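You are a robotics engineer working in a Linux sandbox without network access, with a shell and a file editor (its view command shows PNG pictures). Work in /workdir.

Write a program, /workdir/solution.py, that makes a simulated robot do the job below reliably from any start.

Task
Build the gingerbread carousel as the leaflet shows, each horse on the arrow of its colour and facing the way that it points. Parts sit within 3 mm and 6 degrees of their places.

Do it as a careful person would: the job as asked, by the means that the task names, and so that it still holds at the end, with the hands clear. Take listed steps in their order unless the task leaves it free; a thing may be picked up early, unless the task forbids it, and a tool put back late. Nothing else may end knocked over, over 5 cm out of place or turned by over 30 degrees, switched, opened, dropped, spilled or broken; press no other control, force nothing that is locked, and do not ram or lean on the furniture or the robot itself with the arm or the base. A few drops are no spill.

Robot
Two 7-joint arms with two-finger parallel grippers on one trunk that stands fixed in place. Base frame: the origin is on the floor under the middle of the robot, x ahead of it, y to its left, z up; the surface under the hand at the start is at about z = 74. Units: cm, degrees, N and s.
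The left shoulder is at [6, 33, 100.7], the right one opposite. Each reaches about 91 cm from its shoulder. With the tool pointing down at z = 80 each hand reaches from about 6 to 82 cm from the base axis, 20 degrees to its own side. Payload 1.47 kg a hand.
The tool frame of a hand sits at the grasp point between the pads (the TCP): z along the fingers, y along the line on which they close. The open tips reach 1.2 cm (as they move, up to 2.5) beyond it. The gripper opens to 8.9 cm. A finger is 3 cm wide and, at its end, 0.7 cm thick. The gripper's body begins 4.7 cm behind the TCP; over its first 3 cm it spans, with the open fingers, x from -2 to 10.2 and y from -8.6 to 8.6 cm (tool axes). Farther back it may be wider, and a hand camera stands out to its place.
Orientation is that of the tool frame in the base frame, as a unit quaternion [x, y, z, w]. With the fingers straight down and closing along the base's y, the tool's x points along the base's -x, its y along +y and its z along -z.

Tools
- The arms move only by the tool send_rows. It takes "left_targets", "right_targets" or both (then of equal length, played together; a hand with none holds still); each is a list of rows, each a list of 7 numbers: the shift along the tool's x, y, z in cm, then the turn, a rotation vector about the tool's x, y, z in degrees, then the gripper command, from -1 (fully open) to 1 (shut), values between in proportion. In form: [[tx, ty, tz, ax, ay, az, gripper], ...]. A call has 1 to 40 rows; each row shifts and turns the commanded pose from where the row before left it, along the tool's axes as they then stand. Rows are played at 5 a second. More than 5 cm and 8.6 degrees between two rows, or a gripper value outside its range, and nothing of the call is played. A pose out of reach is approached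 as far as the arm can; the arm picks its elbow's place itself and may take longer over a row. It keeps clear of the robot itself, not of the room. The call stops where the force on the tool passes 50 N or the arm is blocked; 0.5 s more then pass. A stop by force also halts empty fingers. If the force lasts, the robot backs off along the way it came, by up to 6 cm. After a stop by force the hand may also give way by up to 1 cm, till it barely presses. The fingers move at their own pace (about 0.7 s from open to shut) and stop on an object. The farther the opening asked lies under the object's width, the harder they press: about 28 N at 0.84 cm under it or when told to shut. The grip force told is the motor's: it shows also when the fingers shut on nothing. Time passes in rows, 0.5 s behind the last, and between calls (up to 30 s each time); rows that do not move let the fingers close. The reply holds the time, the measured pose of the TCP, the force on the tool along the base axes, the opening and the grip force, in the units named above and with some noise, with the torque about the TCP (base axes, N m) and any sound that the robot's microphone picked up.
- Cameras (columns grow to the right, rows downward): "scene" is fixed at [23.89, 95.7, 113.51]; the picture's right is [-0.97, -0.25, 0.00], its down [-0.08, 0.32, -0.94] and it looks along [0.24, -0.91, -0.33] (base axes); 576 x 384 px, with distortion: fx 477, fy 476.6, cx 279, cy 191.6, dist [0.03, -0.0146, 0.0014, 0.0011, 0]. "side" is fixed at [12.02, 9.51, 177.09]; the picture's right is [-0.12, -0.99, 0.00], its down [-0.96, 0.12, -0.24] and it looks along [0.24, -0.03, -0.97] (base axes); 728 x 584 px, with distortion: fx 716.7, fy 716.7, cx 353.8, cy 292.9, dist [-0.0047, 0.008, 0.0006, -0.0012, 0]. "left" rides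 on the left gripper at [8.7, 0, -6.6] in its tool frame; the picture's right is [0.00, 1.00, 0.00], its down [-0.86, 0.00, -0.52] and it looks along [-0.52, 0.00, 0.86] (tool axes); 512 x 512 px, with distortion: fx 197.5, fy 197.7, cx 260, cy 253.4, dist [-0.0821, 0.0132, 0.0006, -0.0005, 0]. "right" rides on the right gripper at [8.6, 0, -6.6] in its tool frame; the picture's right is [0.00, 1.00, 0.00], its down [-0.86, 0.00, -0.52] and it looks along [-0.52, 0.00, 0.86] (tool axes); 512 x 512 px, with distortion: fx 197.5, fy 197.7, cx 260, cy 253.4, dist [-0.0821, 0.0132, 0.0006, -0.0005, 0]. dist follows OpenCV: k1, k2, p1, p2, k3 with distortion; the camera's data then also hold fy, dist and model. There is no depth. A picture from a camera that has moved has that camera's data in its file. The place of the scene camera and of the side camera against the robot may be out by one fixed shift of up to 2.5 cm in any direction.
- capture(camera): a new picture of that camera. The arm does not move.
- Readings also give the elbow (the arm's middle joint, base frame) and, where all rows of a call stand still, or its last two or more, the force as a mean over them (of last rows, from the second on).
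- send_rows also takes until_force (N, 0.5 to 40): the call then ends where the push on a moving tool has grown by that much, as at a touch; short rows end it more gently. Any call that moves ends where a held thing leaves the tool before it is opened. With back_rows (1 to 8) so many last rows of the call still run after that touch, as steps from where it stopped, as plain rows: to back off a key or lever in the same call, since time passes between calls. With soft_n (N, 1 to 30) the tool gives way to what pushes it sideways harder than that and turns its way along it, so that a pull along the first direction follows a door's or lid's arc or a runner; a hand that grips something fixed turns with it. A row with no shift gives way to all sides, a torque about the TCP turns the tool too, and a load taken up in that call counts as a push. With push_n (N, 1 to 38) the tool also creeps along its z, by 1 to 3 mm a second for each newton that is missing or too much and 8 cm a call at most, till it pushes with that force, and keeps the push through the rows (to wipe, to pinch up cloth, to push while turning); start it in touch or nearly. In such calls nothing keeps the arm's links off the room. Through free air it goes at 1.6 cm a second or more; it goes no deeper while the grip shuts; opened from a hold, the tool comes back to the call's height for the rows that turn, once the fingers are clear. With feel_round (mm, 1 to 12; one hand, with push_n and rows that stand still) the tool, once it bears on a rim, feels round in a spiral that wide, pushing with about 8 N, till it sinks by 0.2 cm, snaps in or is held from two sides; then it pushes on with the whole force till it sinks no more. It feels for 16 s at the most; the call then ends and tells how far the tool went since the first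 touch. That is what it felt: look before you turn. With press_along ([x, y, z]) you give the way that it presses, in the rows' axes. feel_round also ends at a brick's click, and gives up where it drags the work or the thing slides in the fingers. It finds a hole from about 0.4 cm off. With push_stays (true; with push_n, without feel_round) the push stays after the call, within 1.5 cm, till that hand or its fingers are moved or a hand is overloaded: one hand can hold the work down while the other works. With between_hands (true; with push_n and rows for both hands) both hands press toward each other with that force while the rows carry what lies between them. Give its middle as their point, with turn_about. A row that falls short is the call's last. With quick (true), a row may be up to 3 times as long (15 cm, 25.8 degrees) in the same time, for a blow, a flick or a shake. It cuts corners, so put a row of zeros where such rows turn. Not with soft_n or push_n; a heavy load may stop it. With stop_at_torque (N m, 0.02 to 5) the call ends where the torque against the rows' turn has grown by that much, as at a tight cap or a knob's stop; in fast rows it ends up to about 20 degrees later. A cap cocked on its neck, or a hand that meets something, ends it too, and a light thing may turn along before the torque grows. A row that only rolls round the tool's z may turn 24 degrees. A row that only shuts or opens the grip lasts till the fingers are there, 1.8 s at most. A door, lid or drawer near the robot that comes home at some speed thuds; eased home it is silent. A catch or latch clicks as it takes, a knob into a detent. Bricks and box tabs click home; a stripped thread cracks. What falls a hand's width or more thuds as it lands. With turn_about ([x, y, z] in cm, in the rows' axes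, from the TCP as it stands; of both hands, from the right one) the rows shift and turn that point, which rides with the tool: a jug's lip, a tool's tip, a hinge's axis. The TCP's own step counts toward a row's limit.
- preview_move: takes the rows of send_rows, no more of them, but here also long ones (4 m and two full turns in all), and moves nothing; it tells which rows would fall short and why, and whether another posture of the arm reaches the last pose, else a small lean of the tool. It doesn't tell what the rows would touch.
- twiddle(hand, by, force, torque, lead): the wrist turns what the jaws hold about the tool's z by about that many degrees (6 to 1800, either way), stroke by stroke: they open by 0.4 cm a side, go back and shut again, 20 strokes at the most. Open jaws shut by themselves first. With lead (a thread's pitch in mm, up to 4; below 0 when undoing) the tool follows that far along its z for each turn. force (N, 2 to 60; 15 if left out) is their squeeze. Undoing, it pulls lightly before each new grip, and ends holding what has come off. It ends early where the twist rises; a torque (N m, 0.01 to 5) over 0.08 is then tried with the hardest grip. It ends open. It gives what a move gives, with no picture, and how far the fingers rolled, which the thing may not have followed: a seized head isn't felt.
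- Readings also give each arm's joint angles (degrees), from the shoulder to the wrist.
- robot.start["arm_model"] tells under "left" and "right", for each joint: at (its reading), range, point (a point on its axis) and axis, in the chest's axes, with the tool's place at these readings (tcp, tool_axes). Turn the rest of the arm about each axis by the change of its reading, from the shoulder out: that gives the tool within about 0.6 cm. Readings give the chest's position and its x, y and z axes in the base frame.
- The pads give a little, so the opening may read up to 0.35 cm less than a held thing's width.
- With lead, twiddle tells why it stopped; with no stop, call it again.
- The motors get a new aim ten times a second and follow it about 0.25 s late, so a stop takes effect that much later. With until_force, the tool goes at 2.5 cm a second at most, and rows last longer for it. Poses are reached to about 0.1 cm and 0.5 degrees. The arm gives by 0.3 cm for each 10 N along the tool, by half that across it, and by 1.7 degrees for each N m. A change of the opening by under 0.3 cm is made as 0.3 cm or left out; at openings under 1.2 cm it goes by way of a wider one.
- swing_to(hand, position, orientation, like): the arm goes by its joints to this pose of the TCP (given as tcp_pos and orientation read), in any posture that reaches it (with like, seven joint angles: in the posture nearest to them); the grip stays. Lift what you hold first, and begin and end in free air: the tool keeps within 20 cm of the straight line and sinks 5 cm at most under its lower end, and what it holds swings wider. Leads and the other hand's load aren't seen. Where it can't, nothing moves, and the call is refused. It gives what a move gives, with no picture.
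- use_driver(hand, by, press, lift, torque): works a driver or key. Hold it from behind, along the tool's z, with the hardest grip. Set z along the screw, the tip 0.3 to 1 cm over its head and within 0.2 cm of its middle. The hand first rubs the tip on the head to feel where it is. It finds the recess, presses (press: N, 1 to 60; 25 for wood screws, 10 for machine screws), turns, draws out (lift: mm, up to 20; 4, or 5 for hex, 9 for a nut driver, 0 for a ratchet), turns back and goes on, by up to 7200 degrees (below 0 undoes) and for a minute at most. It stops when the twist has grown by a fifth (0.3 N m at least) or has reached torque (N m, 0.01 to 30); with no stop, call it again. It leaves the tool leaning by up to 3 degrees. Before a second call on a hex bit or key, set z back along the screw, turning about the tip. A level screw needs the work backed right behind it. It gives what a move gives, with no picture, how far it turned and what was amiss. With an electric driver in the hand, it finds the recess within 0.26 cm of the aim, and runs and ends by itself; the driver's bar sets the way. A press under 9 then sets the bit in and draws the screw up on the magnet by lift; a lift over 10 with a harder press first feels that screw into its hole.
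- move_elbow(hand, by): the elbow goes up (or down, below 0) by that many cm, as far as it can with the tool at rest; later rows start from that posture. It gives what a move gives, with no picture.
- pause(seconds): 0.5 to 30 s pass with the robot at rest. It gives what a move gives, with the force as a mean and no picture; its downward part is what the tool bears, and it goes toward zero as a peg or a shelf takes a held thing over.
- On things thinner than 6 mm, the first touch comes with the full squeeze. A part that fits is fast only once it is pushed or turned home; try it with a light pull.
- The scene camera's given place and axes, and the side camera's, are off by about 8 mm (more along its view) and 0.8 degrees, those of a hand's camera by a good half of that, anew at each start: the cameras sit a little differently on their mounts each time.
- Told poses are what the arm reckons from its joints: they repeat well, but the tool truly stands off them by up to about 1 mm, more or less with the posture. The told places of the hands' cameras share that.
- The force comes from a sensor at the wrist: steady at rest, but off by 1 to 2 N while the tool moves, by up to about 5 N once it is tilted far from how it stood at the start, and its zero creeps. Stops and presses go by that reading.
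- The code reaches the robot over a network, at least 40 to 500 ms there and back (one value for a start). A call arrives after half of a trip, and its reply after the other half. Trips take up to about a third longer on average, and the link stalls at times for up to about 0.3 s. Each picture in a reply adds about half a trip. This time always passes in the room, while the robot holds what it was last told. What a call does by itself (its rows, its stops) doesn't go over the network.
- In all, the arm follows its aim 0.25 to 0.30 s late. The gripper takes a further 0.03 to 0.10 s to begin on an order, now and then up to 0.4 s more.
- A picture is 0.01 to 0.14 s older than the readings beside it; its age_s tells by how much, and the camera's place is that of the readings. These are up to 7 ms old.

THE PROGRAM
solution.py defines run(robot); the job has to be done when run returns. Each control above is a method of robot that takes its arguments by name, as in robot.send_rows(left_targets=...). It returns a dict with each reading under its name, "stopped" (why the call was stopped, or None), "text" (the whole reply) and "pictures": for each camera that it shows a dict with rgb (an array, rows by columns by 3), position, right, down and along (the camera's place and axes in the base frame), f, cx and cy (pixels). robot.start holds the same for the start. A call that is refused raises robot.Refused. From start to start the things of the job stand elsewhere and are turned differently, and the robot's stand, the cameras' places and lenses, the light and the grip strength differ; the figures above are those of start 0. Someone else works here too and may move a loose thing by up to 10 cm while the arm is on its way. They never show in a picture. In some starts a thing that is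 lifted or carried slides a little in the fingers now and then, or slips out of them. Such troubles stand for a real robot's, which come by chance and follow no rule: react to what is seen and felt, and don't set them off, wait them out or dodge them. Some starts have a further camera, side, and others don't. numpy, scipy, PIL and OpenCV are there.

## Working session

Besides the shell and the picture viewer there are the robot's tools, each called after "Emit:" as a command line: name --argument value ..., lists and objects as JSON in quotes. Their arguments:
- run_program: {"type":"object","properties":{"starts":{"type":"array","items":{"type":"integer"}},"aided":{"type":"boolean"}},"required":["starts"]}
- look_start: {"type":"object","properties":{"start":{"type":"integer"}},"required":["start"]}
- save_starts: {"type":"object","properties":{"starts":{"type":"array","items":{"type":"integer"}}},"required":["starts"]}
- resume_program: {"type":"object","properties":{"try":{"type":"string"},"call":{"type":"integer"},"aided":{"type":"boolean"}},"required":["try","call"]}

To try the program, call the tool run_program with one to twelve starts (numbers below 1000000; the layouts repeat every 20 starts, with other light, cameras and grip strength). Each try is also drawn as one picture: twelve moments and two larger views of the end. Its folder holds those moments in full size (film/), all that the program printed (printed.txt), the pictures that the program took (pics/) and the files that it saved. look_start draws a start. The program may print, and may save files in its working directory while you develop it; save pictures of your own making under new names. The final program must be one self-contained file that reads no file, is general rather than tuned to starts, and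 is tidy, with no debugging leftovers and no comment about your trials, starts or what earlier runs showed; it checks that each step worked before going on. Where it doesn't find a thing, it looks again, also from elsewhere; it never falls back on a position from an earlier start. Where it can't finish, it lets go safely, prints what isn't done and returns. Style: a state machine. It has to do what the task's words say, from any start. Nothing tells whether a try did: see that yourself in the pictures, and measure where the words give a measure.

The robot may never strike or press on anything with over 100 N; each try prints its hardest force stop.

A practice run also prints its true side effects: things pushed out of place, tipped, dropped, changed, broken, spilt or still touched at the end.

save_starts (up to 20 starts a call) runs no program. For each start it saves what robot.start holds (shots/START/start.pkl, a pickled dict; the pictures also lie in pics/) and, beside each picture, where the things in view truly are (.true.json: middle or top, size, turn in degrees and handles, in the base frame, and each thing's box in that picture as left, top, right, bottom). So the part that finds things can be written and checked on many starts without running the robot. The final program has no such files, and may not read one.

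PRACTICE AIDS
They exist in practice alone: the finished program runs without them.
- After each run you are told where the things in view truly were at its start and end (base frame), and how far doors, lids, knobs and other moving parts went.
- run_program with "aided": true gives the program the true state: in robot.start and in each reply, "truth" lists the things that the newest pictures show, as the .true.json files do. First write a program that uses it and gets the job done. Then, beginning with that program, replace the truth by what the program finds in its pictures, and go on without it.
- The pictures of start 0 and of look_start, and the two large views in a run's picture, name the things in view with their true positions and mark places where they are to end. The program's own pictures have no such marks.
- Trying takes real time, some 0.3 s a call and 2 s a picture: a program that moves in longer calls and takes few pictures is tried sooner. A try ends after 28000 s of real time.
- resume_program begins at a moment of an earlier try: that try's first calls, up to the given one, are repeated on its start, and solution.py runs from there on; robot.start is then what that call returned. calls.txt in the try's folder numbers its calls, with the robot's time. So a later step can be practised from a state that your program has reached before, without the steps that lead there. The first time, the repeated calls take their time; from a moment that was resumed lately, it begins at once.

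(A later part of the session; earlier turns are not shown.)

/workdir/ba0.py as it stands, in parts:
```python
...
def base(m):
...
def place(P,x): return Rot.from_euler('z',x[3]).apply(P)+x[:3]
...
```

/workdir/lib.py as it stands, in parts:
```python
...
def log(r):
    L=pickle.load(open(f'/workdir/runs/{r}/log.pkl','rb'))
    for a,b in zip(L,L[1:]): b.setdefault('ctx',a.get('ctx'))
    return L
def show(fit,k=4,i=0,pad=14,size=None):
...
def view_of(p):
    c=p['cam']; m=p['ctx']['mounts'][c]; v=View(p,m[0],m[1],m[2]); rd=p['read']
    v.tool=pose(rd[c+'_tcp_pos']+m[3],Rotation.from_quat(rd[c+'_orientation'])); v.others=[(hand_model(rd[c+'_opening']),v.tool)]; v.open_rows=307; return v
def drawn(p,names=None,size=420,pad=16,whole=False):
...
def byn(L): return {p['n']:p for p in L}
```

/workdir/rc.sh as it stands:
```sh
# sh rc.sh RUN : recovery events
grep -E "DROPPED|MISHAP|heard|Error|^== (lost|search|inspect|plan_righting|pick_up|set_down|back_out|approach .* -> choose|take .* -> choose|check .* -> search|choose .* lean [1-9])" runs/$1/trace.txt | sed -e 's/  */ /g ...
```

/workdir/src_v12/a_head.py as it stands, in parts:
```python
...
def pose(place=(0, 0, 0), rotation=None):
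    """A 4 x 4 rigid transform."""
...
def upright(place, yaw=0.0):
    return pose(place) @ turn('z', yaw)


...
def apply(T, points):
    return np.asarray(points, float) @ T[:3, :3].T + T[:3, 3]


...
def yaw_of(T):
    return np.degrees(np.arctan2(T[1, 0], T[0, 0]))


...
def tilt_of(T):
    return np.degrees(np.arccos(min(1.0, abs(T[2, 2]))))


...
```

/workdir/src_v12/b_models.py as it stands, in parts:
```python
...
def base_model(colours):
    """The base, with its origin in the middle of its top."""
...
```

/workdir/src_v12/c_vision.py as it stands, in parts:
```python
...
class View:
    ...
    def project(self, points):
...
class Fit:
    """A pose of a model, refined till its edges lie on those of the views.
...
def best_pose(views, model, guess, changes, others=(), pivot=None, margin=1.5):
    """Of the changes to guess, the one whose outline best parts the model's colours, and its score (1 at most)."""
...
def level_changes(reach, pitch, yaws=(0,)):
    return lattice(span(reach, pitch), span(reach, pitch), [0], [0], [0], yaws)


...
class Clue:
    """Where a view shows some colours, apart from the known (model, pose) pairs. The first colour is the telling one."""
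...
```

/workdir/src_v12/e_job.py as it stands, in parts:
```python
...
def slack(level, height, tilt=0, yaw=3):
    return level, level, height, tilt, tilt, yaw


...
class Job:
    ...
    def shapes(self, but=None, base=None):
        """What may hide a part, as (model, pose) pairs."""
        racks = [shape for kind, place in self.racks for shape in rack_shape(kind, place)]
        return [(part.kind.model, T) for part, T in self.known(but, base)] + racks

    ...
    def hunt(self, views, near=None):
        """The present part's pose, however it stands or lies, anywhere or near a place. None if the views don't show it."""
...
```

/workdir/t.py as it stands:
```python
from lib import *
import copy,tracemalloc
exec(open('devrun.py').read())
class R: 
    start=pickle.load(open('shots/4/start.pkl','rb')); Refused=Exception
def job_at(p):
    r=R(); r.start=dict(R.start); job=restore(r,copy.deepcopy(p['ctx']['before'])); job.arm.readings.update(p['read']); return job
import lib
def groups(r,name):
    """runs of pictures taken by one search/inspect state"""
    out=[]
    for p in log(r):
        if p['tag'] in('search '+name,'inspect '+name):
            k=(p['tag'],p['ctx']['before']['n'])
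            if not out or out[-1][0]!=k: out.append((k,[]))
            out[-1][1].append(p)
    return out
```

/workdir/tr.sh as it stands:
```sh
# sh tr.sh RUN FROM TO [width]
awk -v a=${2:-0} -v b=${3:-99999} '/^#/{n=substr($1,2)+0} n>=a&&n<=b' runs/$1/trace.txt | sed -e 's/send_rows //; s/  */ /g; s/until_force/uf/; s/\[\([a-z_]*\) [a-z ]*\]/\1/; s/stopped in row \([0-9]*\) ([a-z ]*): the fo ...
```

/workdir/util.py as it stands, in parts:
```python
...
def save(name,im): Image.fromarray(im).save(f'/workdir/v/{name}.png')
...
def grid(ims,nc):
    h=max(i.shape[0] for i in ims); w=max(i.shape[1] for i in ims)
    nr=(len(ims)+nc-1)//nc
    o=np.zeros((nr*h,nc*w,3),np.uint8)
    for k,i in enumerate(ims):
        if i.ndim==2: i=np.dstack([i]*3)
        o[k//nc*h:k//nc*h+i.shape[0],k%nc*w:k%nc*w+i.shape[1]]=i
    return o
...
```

```bash
cd /workdir; ls runs/037_start83/film runs/036_start75/film; grep -n "approach stick\|take stick\|carry stick\|swing_to right" runs/037_start83/trace.txt | grep "#" | cut -c1-120 | sed -n 8,60p
```

```text
runs/036_start75/film:
00_0s.png
01_27s.png
02_67s.png
03_120s.png
04_153s.png
05_212s.png
06_268s.png
07_373s.png
08_469s.png
09_586s.png
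10_801s.png
11_883s.png

runs/037_start83/film:
00_0s.png
01_36s.png
02_65s.png
03_118s.png
04_229s.png
05_349s.png
06_487s.png
07_607s.png
08_853s.png
09_1188s.png
10_1323s.png
11_1529s.png
21:#20 t43.5 [calibrate_cameras] swing_to right 0  [30.36, -0.82, 102.42] e(-12.28 -16.92 6.49) F[0.2, 0.2, 0.3] o8.88 g
22:#22 t46.0 [calibrate_cameras] swing_to right 0  [42.31, -12.69, 102.44] e(11.94 -11.91 0.01) F[0.1, 0.0, 0.4] o8.88 g
23:#24 t48.6 [calibrate_cameras] swing_to right 0  [35.03, -28.06, 108.46] e(-7.34 -15.28 6.03) F[0.3, 0.0, 0.0] o8.88 g
101:#73 t181.2 [search yellow horse] swing_to right 0  [30.36, -0.74, 102.42] e(-4.70 27.28 -6.01) F[0.4, -0.1, 0.9] o8.
102:#75 t183.8 [search yellow horse] swing_to right 0  [42.35, -12.71, 102.43] e(11.98 -11.93 -0.00) F[0.1, 0.0, 0.5] o8
109:#77 t217.3 [search yellow horse] swing_to right 0  [30.35, -0.82, 102.37] e(-12.02 11.96 -0.06) F[0.1, 0.3, 0.3] o8.
110:#79 t219.9 [search yellow horse] swing_to right 0  [42.32, -12.74, 102.43] e(11.95 -11.96 -0.00) F[0.4, 0.3, 0.7] o8
111:#81 t223.5 [search yellow horse] swing_to right 0  [35.06, -28.0, 108.48] e(-7.31 -15.22 6.05) F[-0.2, 0.7, 0.5] o8.
120:#91 t272.2 [search yellow horse] swing_to right 0  [30.42, -0.76, 102.39] e(-4.64 27.26 -6.04) F[-0.1, 0.4, 0.4] o8.
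121:#93 t274.1 [search yellow horse] swing_to right 0  [42.43, -12.81, 102.43] e(12.06 -12.03 -0.00) F[0.3, 0.8, 0.5] o8
131:#95 t307.6 [choose yellow horse] swing_to right 0  [35.1, -28.03, 108.4] e(-7.27 -15.25 5.97) F[0.1, 0.1, 0.2] o8.88
173:#120 t359.2 [approach pink horse] swing_to right 0  [39.01, -15.96, 95.97] e(3.95 12.06 -12.46) F[0.3, 0.3, 0.3] o8.
207:#139 t399.7 [choose pink horse] swing_to right 0  [35.03, -28.01, 108.4] e(-1.91 -45.41 12.47) F[0.8, 0.2, 0.5] o1.9
246:#161 t444.0 [approach green horse] swing_to right 0  [39.05, -21.05, 95.92] e(3.99 6.97 -12.51) F[0.4, 0.1, 0.8] o1.
284:#184 t489.4 [choose green horse] swing_to right 0  [35.09, -28.02, 108.44] e(-13.36 -41.36 12.51) F[0.0, -0.1, 1.1] 
323:#206 t532.2 [approach stick] send_rows left 3  [43.34, 17.22, 95.85] e(-0.03 -0.04 -0.01) F[-0.1, 0.0, 0.2] o4.96 g0
324:#207 t534.2 [approach stick] swing_to left 0  [28.1, 1.76, 95.84] e(-15.27 -15.50 -0.02) F[0.0, 0.0, 0.3] o4.96 g0.2
326:#209 t536.8 [approach stick] send_rows left 6  [31.65, -4.36, 91.96] e(0.01 -0.03 -0.00) F[-0.4, 0.1, 0.5] o2.16 g0.
330:#211 t542.6 [take stick] send_rows left 12 {'until_force': 4} [31.58, -4.24, 86.76] e(-0.03 0.04 -0.04) F[0.0, -0.2,
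331:#212 t543.8 [take stick] send_rows left 1  [31.58, -4.23, 86.75] e(-0.03 0.05 -0.05) F[0.0, -0.1, 0.3] o1.04 g0.0  
332:#213 t545.4 [take stick] send_rows left 2  [31.58, -4.23, 86.75] e(-0.03 0.05 -0.05) F[0.0, 0.0, 0.4] o0.99 g4.6  
334:#214 t552.1 [carry stick] send_rows left 30  [45.77, 24.7, 101.14] e(0.04 0.10 -0.02) F[-0.2, -0.1, 0.3] o0.99 g4.6 
335:#215 t557.3 [carry stick] send_rows left 22 {'until_force': 3} [45.72, 24.66, 90.88] e(-0.01 0.06 0.07) F[-0.2, 0.1,
360:#227 t580.8 [approach stick] send_rows left 3  [45.68, 24.58, 95.89] e(0.02 0.05 0.03) F[-0.2, 0.1, 0.1] o2.16 g0.1 
361:#228 t582.4 [approach stick] swing_to left 0  [27.97, -2.92, 95.83] e(-17.69 -27.45 -0.03) F[-0.1, 0.3, 0.4] o2.16 g
363:#230 t585.1 [approach stick] send_rows left 6  [31.56, -8.97, 91.95] e(-0.02 -0.05 -0.01) F[-0.3, 0.1, 0.1] o2.16 g0
367:#232 t591.3 [take stick] send_rows left 12 {'until_force': 4} [31.57, -8.91, 86.75] e(0.02 -0.03 -0.02) F[-0.3, -0.1
368:#233 t592.5 [take stick] send_rows left 1  [31.57, -8.92, 86.77] e(0.02 -0.04 -0.00) F[-0.3, -0.1, 0.3] o1.04 g0.1  
369:#234 t594.0 [take stick] send_rows left 2  [31.57, -8.92, 86.77] e(0.02 -0.04 -0.00) F[-0.3, 0.0, 0.3] o0.99 g5.3  
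371:#235 t599.8 [carry stick] send_rows left 25  [37.08, 21.73, 96.41] e(0.01 -0.07 0.05) F[-0.1, -0.2, 0.0] o0.99 g5.4 
372:#236 t603.2 [carry stick] send_rows left 13 {'until_force': 3} [37.09, 21.77, 90.83] e(0.02 -0.03 -0.03) F[-0.4, -0.
395:#246 t623.6 [approach stick] send_rows left 3  [37.05, 21.87, 95.93] e(0.01 0.02 0.07) F[-0.3, -0.1, 0.3] o2.16 g0.1
396:#247 t625.3 [approach stick] swing_to left 0  [27.98, -7.48, 95.87] e(-9.06 -29.33 0.01) F[-0.4, -0.2, 0.4] o2.16 g0
398:#249 t627.8 [approach stick] send_rows left 6  [31.51, -13.53, 91.92] e(-0.03 0.02 -0.04) F[-0.4, 0.0, 0.2] o2.16 g0
402:#251 t633.7 [take stick] send_rows left 12 {'until_force': 4} [31.5, -13.4, 86.73] e(0.02 0.09 -0.04) F[-0.3, 0.1, 0
403:#252 t634.9 [take stick] send_rows left 1  [31.5, -13.4, 86.74] e(0.02 0.09 -0.03) F[-0.3, 0.0, 0.2] o1.04 g0.2  
404:#253 t636.5 [take stick] send_rows left 2  [31.5, -13.4, 86.74] e(0.02 0.09 -0.03) F[-0.2, 0.0, 0.3] o0.99 g5.5  
406:#254 t643.1 [carry stick] send_rows left 28  [46.06, 9.52, 96.37] e(-4.95 -7.57 0.01) F[-0.2, -0.2, 0.3] o1.84 g0.0 
407:#255 t644.5 [carry stick] send_rows left 2  [46.06, 9.52, 96.38] e(0.00 0.00 0.01) F[-0.3, -0.1, 0.2] o0.67 g0.1  
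494:#320 t838.9 [approach stick] send_rows left 3  [49.38, 33.34, 95.9] e(0.03 -0.03 0.04) F[-1.4, 0.6, 0.3] o2.24 g0.1 
495:#321 t842.3 [approach stick] swing_to left 0  [44.52, 31.59, 95.87] e(-4.83 -1.78 0.01) F[-0.5, 0.0, 0.3] o2.24 g0.0
498:#323 t845.2 [approach stick] send_rows left 6  [51.67, 32.13, 90.61] e(-0.00 0.03 0.05) F[-0.4, 0.2, 0.6] o2.24 g0.0
502:#325 t853.1 [take stick] send_rows left 28 {'until_force': 3} [51.64, 32.09, 85.46] e(-0.01 0.09 0.12) F[-0.5, 0.4, 
503:#326 t854.3 [take stick] send_rows left 1  [51.66, 32.1, 85.48] e(0.01 0.10 0.14) F[-0.5, 0.4, 0.4] o1.04 g0.0  
504:#327 t855.9 [take stick] send_rows left 2  [51.65, 32.1, 85.48] e(-0.00 0.10 0.14) F[-0.7, 0.4, 0.4] o0.96 g5.1  
506:#328 t860.2 [carry stick] send_rows left 18  [51.09, 17.18, 96.45] e(0.02 0.10 0.09) F[-0.6, 0.2, 0.1] o0.96 g5.5  
507:#329 t863.4 [carry stick] send_rows left 12 {'until_force': 3} [51.08, 17.19, 91.02] e(0.01 0.11 0.02) F[-0.7, 0.2, 
530:#339 t884.4 [approach stick] send_rows left 3  [51.28, 17.11, 95.97] e(0.03 0.06 0.11) F[-0.6, 0.1, 0.1] o2.24 g0.0 
531:#340 t886.5 [approach stick] swing_to left 0  [28.02, -12.03, 95.88] e(-23.23 -29.08 0.02) F[-0.4, 0.2, 0.3] o2.24 g
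533:#342 t889.1 [approach stick] send_rows left 6  [31.5, -18.12, 91.96] e(0.02 0.01 -0.00) F[-0.5, -0.1, 0.3] o2.24 g0.
537:#344 t894.1 [take stick] send_rows left 12 {'until_force': 4} [31.5, -18.12, 86.74] e(0.04 -0.04 -0.06) F[-0.4, -0.1
538:#345 t895.3 [take stick] send_rows left 1  [31.5, -18.12, 86.76] e(0.04 -0.04 -0.04) F[-0.5, -0.1, 0.3] o1.04 g0.1  
539:#346 t897.1 [take stick] send_rows left 2  [31.5, -18.12, 86.75] e(0.04 -0.04 -0.05) F[-0.4, -0.1, 0.4] o0.99 g11.6 
```

```bash
cd /workdir; for s in 83 87 85; do echo "=== $s"; sh rc.sh 037_start$s | head -24; done; cat t2.py
```

```text
=== 83
 DROPPED yellow 21 [5.0 1.8 6.0]
 MISHAP the yellow was not found
search yellow -> give_up n 94
 DROPPED stick 23 [ 2.8 -7.6 8.0]
search stick -> inspect n 264
inspect stick -> choose n 275 mid [50.8 13.8 79.0] axis [ 0.6 0.7 -0.0] y [-0.7 0.6 -0.1]
plan_righting stick -> pick_up n 275 left pick [54.1 17.5 81.1] y48 p-0 put [36.0 59.8 78.1] y30 p-0 None
pick_up stick -> set_down n 283 
set_down stick -> inspect n 291 mid [31.8 57.3 76.0] axis [ 0.8 0.5 -0.0] y [-0.4 0.8 -0.1]
inspect stick -> choose n 303 mid [31.8 57.3 75.9] axis [0.8 0.5 0.0] y [ 0.4 -0.8 0.2]
plan_righting stick -> pick_up n 303 left pick [33.6 58.3 78.5] y30 p35 put [49.2 33.4 83.3] y-30 p-55 -54.8
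pick_up stick -> set_down n 311 
set_down stick -> choose n 319 mid [51.4 32.1 81.3] axis [0. 0. 1.] y [-0.6 -0.7 0. ]
 DROPPED gumdrop 16 [-8.6 0.0 12.4]
search gumdrop -> inspect n 452
inspect gumdrop -> choose n 463 mid [34.6 17.4 87.6] axis [ 0. 0. -1.] y [0.8 0.4 0. ]
plan_righting gumdrop -> put_off n 463 left pick [26.5 12.2 78.3] y-75 p-0 put [49.2 33.4 83.3] y-30 p-55 0
search gumdrop -> inspect n 535
inspect gumdrop -> choose n 546 mid [34.6 17.3 88.4] axis [ 0. -0. 1.] y [ 0.4 -0.8 -0. ]
 DROPPED star 6 [-11.5 -16.9 4.1 ]
search star -> inspect n 610
inspect star -> choose n 621 mid [31.5 0.4 79.5] axis [-0. 0. 1.] y [-0.0 -1. 0. ]
=== 87
#140 t296.5 [carry green] send_rows right 24 [52.7, -12.4, 90.6] e(-0.6 -13.4 -0.0) F[-0.1, -0.4, -0.1] o1.9 g0.0 ['hear
 DROPPED green 19 [ 4.2 -17.1 6.7]
search green -> inspect n 150
inspect green -> choose n 161 mid [ 52.4 -11.9 80.2] axis [0. 0. 1.] y [-0.5 0.8 0. ]
 DROPPED stick 8 [-11.4 -21.5 7.4]
search stick -> inspect n 234
inspect stick -> choose n 245 mid [ 37.3 -17.1 82.7 ] axis [ 0. -0. 1.] y [-0.5 -0.8 0. ]
approach stick -> choose n 249 
search stick -> inspect n 264
inspect stick -> choose n 275 mid [ 37.3 -17.1 82.8] axis [ 0. -0. 1.] y [-0.4 -0.8 0. ]
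approach stick -> choose n 280 
search stick -> inspect n 287
inspect stick -> choose n 298 mid [ 37.3 -17.1 83.1 ] axis [ 0. -0. 1.] y [ 0.0 -0.9 -0. ]
approach stick -> choose n 303 
search stick -> inspect n 310
inspect stick -> search n 322 
search stick -> inspect n 328
inspect stick -> choose n 339 mid [ 37.3 -17.1 82.5] axis [ 0. -0. 1.] y [-0.6 -0.7 0. ]
approach stick -> choose n 344 
search stick -> inspect n 351
inspect stick -> choose n 362 mid [ 37.3 -17.1 82.5] axis [ 0. -0. 1.] y [ 0.6 0.7 -0. ]
approach stick -> choose n 367 
search stick -> inspect n 374
inspect stick -> search n 386 
=== 85
 DROPPED yellow 11 [ 3.4 -17.1 5.9]
search yellow -> inspect n 66
inspect yellow -> choose n 77 mid [46.7 -1.1 77.4] axis [-0.2 -0.8 -0.5] y [-0.0 -0.5 0.8]
plan_righting yellow -> pick_up n 79 left pick [46.5 -1.9 78.3] y-105 p-0 put [37.6 50.4 78.3] y0 p-0 None
pick_up yellow -> set_down n 87 
set_down yellow -> inspect n 95 mid [37.5 50.7 77.5] axis [ 0.8 -0.0 -0.5] y [0.5 0.0 0.8]
inspect yellow -> choose n 107 mid [36.7 50.7 75.8] axis [ 1. -0.0 0. ] y [-0. -0. 1.]
plan_righting yellow -> pick_up n 107 left pick [37.7 50.7 77.7] y-1 p-0 put [37.4 51.2 78.0] y60 p-0 None
pick_up yellow -> set_down n 117 
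set_down yellow -> inspect n 125 mid [37.2 50.9 76.1] axis [0.5 0.8 0.0] y [ 0.0 -0.0 1. ]
inspect yellow -> choose n 137 mid [37.1 50.9 75.8] axis [0.5 0.8 0. ] y [ 0. -0. 1.]
plan_righting yellow -> pick_up n 137 left pick [37.7 51.9 78.1] y58 p35 put [34.8 51.6 79.5] y-30 p-55 -54.9
pick_up yellow -> lost n 147 
search yellow -> inspect n 156
inspect yellow -> choose n 167 mid [37.1 50.9 75.8] axis [0.5 0.8 0. ] y [ 0. -0. 1.]
plan_righting yellow -> pick_up n 167 left pick [37.7 51.8 78.2] y55 p35 put [34.8 51.6 79.5] y-30 p-55 -54.9
pick_up yellow -> lost n 178 
search yellow -> inspect n 187
inspect yellow -> choose n 198 mid [37.1 50.8 75.8] axis [0.6 0.7 0. ] y [ 0. -0. 1.]
plan_righting yellow -> pick_up n 198 left pick [37.8 51.7 78.1] y53 p35 put [34.8 51.6 79.5] y-30 p-55 -54.9
pick_up yellow -> lost n 209 
search yellow -> inspect n 218
inspect yellow -> choose n 229 mid [37.0 50.8 75.8] axis [0.6 0.7 0. ] y [-0. -0. 1.]
plan_righting yellow -> pick_up n 229 left pick [37.8 51.6 78.2] y49 p35 put [34.8 51.6 79.5] y-30 p-55 -54.9
from t import *
C=pickle.load(open(sys.argv[2] if len(sys.argv)>2 else 'sticks.pkl','rb'))
rt=recognise_tumbled; tp=tumbled_poses
def rec(clues,kind,place,floor,others):
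    t=time.time(); f=rt(clues,kind,place,floor,others); print('   at',place.round(1),f'sup {f.support:.2f} met {f.met:.0f} mid',apply(f.pose,(0,0,kind.height/2)).round(1),'axis',f.pose[:3,2].round(2),f.pose[:3,1].round(1),f'{time.time()-t:.1f}s'); return f
TB=[]
def tps(*a):
    P=tp(*a); TB.append(f'tumbled {apply(P[0],(0,0,5.8)).round(1)} {P[0][:3,2].round(2)}'); return P
lib.recognise_tumbled=rec; lib.tumbled_poses=tps
for k in eval(sys.argv[1]):
    ps=C[k][:3]; job=job_at(ps[0]); V=[view_of(p) for p in ps]; print(k); job.hunt(V)
```

```bash
cd /workdir; sh tr.sh 037_start87 245 251 170; sh tr.sh 037_start85 137 148 170; cat > a.py <<'E'
from lib import *
L=byn(log('037_start87'))
ims=[drawn(L[n],size=400) for n in sorted(L) if 240<=n<=249]
L=byn(log('037_start85'))
ims+=[drawn(L[n],size=400,whole=n>137) for n in sorted(L) if 137<=n<=150]
L=byn(log('037_start83'))
ims+=[drawn(L[n],size=400,whole=True) for n in sorted(L) if 56<=n<=72][:3]
save('a',grid(ims,4))
E
python a.py
```

```text
#246 t562.8 choose right 2 [37.36, -17.26, 95.96] e(-0.02 -0.02 -0.00) F[-0.2, -0.7, -0.5] o2.04 g0.1 
#247 t566.2 choose swing_to right 0 [35.03, -37.33, 108.28] e(-2.35 -20.09 12.32) F[-0.5, -0.3, -0.5] o2.04 g0.0 
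== choose stick -> approach n 247 cpu 0.1 stick left 300 330 lean 0
#248 t569.7 approach swing_to left 0 [33.88, -11.12, 96.09] e(-1.13 -57.82 -12.24) F[-0.5, 0.2, -0.2] o2.18 g0.0 
 fit stick sup 0.30 n 25 [ 0.014 -0.006 -0. 0. 0. -0.026 -0.003] rel [-11.136 -21.761 -1.417] yaw 148.9 tilt 0.0
 fit stick sup 0.40 n 23 [-0.118 0.007 -0. 0. 0. -0.232 -0.018] rel [-10.695 -21.866 -1.417] yaw 148.7 tilt 0.0
== approach stick -> choose n 249 cpu 0.5 
== choose stick -> search n 249 cpu 0.0 
#250 t574.7 search swing_to left 0 [37.3, -17.22, 95.85] e(3.46 -6.01 -0.16) F[-0.3, 0.3, -0.3] o2.18 g0.1 
#138 t319.9 pick_up left 6 [37.01, 50.99, 95.89] e(0.01 -0.04 -0.02) F[0.0, 0.3, 0.3] o6.35 g0.1 
#139 t322.8 pick_up swing_to left 0 [37.62, 51.96, 95.89] e(0.62 0.93 -0.02) F[-1.0, 0.2, -0.2] o6.35 g0.0 
#140 t325.8 pick_up left 12 [37.65, 51.93, 79.49] e(-0.01 0.00 -0.05) F[-0.9, 0.3, 0.2] o6.35 g0.1 
#141 t328.1 pick_up left 8 {'uf': 3} [37.68, 51.93, 78.2] e(0.02 0.00 0.03) F[-1.0, 0.1, 0.3] o6.35 g0.0 
#142 t329.2 pick_up left 1 [37.68, 51.93, 78.21] e(0.02 0.00 0.04) F[-1.3, 0.0, 0.3] o5.04 g0.1 
#143 t330.6 pick_up left 2 [37.68, 51.93, 78.2] e(0.02 0.00 0.03) F[-1.1, -0.1, 0.4] o4.97 g0.1 
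#144 t332.1 pick_up left 2 [37.68, 51.93, 78.21] e(0.02 0.00 0.04) F[-1.1, 0.0, 0.5] o4.88 g0.9 
#145 t333.5 pick_up left 2 [37.68, 51.93, 78.21] e(0.02 0.00 0.04) F[-1.0, 0.1, 0.3] o4.88 g0.0 
#146 t335.0 pick_up left 2 [37.68, 51.93, 78.21] e(0.02 0.00 0.04) F[-1.1, 0.0, 0.5] o4.88 g2.2 
#147 t337.1 pick_up left 7 [37.61, 51.9, 81.15] e(-0.05 -0.03 -0.02) F[-0.4, 0.0, 0.3] o4.75 g0.1 
== pick_up yellow horse -> lost n 147 cpu 0.1 
#148 t338.1 lost left 1 [37.61, 51.9, 81.14] e(-0.05 -0.03 -0.03) F[-0.4, 0.0, 0.2] o6.35 g0.0 
```

View /workdir/v/a.png

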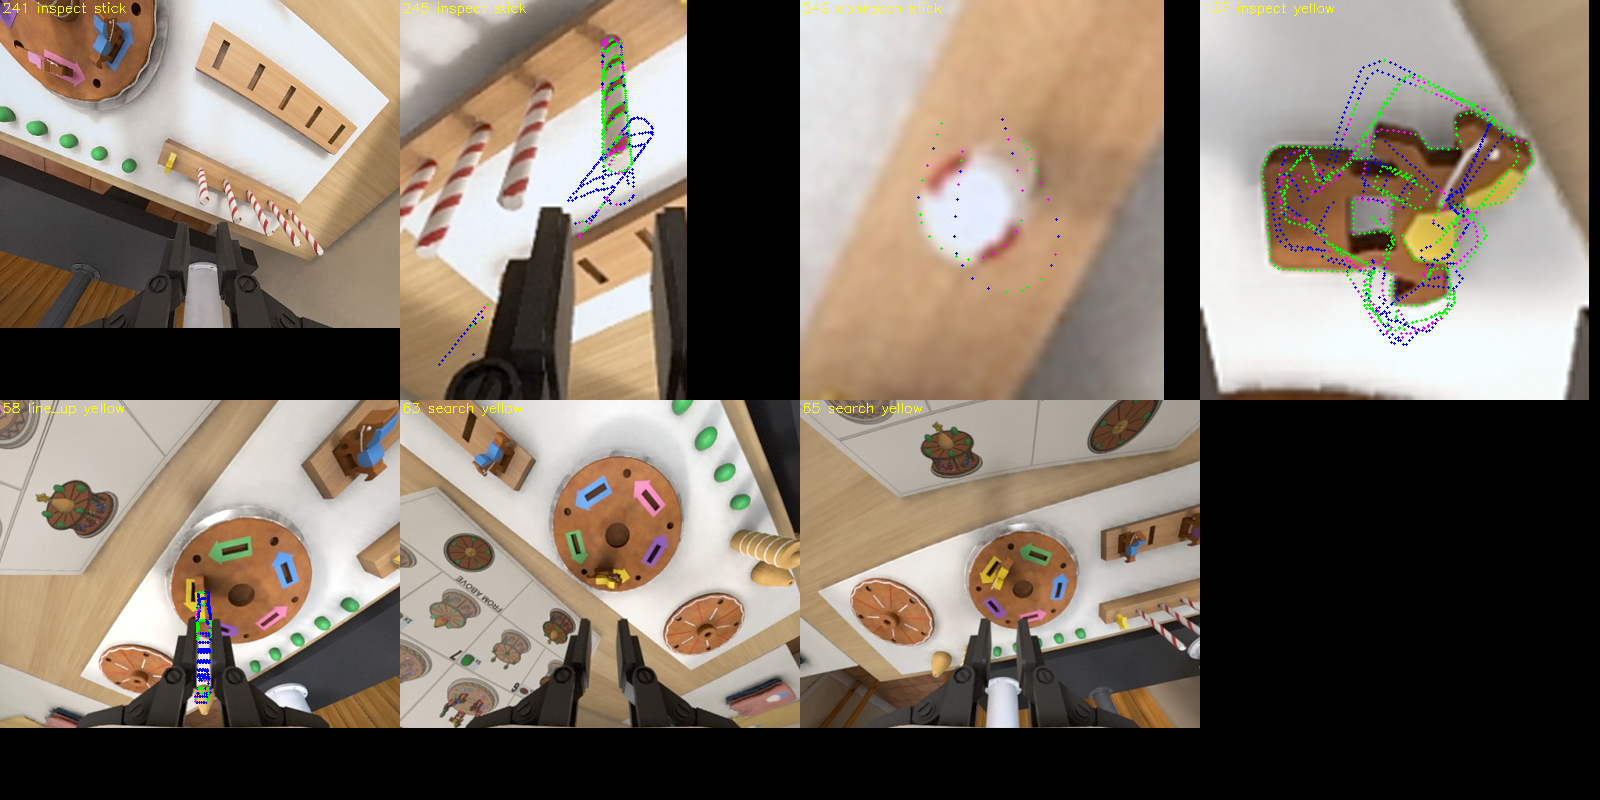

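```bash
cd /workdir; grep -B1 "^== inspect stick" runs/037_start87/trace.txt | grep fit | cut -c1-170; cat > a.py <<'E'
from t import *
rt=recognise_tumbled; bl=blobs
def rec(clues,kind,place,floor,others):
    t=time.time(); f=rt(clues,kind,place,floor,others); print('   at',place.round(1),f'sup {f.support:.2f} met {f.met:.0f} mid',apply(f.pose,(0,0,kind.height/2)).round(1),'axis',f.pose[:3,2].round(2),f.pose[:3,1].round(1),f'{time.time()-t:.1f}s'); return f
def blb(c,p,s):
    r=bl(c,p,s); print('blobs',np.round(r,1).tolist()); return r
lib.recognise_tumbled=rec; lib.blobs=blb
G=groups('037_start83','yellow horse'); ps=G[0][1]; print([p['n'] for p in ps])
job=job_at(ps[0]); V=[view_of(p) for p in ps]; print(job.part.last); job.hunt(V[:3])
ims=[]
for v in V[:3]:
    c=Clue(v,list(job.part.kind.samples),[(job.base_model,job.base)]+job.shapes(but=job.part))
    u=v.project(np.array([48.6,19.3,81.4])).astype(int); s=np.s_[max(u[1]-40,0):u[1]+40,u[0]-40:u[0]+40]
    ims+=[up(v.rgb[s].clip(0,255).astype(np.uint8),4),up((np.dstack([c.masks[0],c.masks[1],1-c.clear])[s]*255).astype(np.uint8),4)]
save('a',grid(ims,6))
E
python a.py
```

```text
   fit stick sup 0.71 n 394 [-0.004 -0.001 -0.089  0.114  0.224 -5.918 -0.006] rel [-11.513 -21.68   -1.404] yaw 148.9 tilt 3.9
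   fit stick sup 0.71 n 373 [-0.005 -0.003 -0.034  0.141  0.166 -2.037 -0.004] rel [-11.516 -21.678  -1.336] yaw 152.9 tilt 4.0
   fit stick sup 0.65 n 428 [ 0.    -0.003  0.034 -0.003 -0.03   2.332 -0.007] rel [-11.467 -21.648  -1.022] yaw -177.9 tilt 4.1
   fit stick sup 0.32 n 448 [  0.089  -0.078   0.166   3.006  -1.366 -10.702  -0.008] rel [-11.494 -21.271   1.394] yaw -144.5 tilt 9.1
   fit stick sup 0.71 n 400 [ 0.004 -0.001  0.031  0.095 -0.037  2.802 -0.009] rel [-11.521 -21.652  -1.554] yaw 137.7 tilt 4.1
   fit stick sup 0.72 n 398 [-0.014 -0.006  0.115  0.377 -0.562  5.35  -0.006] rel [-11.536 -21.638  -1.592] yaw -43.2 tilt 4.2
   fit stick sup 0.21 n 306 [-0.088 -0.232  0.033 -2.644 -0.097 -9.61   0.002] rel [-12.856 -26.482  -0.963] yaw -91.1 tilt 31.4
[63, 65, 67, 69, 71, 74, 76, 78, 80, 83, 85, 87, 89, 92, 94]
[48.268 19.143 85.443]
blobs [[48.3, 20.2, 83.7], [46.8, 12.7, 78.3], [50.3, 15.7, 78.3], [53.3, 16.1, 90.9]]
   at [48.3 20.2 83.7] sup 0.22 met 79 mid [48.3 18.9 81.7] axis [0.34 0.46 0.82] [-0.1 -0.9  0.5] 9.5s
   at [46.8 12.7 78.3] sup 0.19 met 18 mid [45.9 11.4 77.6] axis [-0.4   0.65 -0.64] [ 0.9  0.5 -0. ] 9.5s
   at [50.3 15.7 78.3] sup 0.37 met 34 mid [51.9 17.6 77.3] axis [ 0.01 -0.85 -0.52] [-1.  -0.1  0.1] 8.9s
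   at [53.3 16.1 90.9] sup 0.20 met 79 mid [52.7 17.1 93.4] axis [0.73 0.4  0.56] [ 0.2 -0.9  0.4] 10.2s
```

View /workdir/v/a.png

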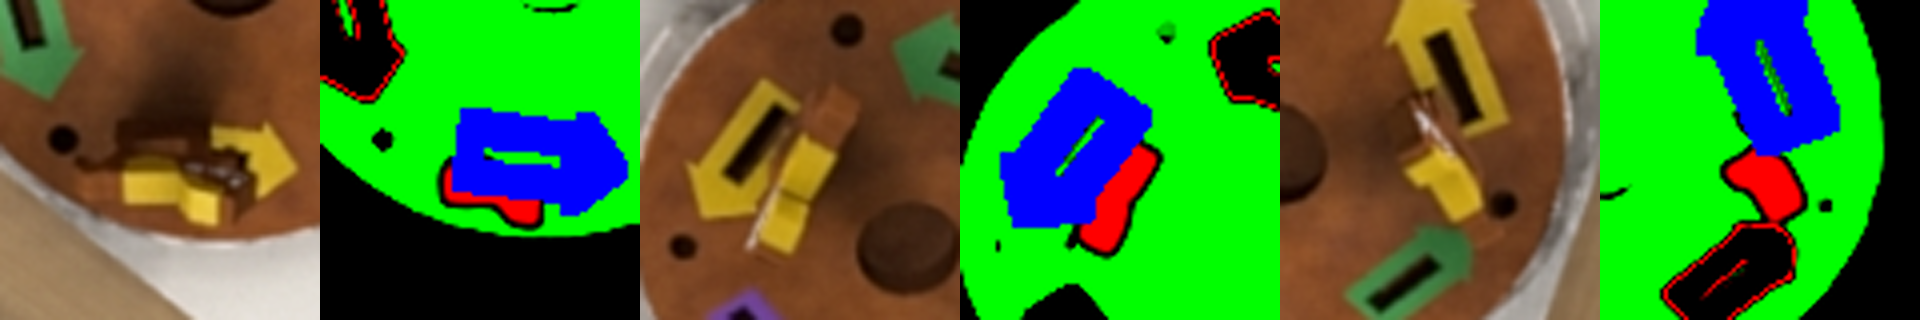

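```bash
cd /workdir; cat ed.py; cat > a.py <<'E'
from t import *
G=groups('037_start83','yellow horse'); ps=G[0][1]
job=job_at(ps[0]); V=[view_of(p) for p in ps][:3]; kind=job.part.kind
others=[(job.base_model[:1],job.base)]+job.shapes(but=job.part)
t=time.time()
place=np.array([48.3,20.2,job.base[2,3]])
T,s=max((best_pose(V,kind.plain,upright(place,yaw),level_changes(1.5,0.3),others,margin=2) for yaw in range(0,360,15)),key=lambda e:e[1])
print(T[:3,3],yaw_of(T),s,time.time()-t)
f=Fit(V,kind.fine,T,slack(.4,.4,8,8),others,T@pose((0,0,3)),reaches=(4,3,2,1.5)); print(f.support,f.met,apply(f.pose,(0,0,3)),tilt_of(f.pose))
save('a',grid([show(f,i=i,size=400) for i in range(3)],3))
E
python a.py
```

```text
def sub(f,*pairs):
    s=open(f).read()
    for a,b in pairs:
        assert s.count(a)==1,(a,s.count(a))
        s=s.replace(a,b)
    open(f,'w').write(s)
def between(f,a,b,new):
    s=open(f).read(); i=s.index(a); j=s.index(b,i); open(f,'w').write(s[:i]+new+s[j:])
[48.724 19.351 78.513] 135.0 0.414303418125862 5.4197893142700195
0.6040444584216101 178.193115234375 [48.651 19.336 81.568] 0.7482084481084513
```

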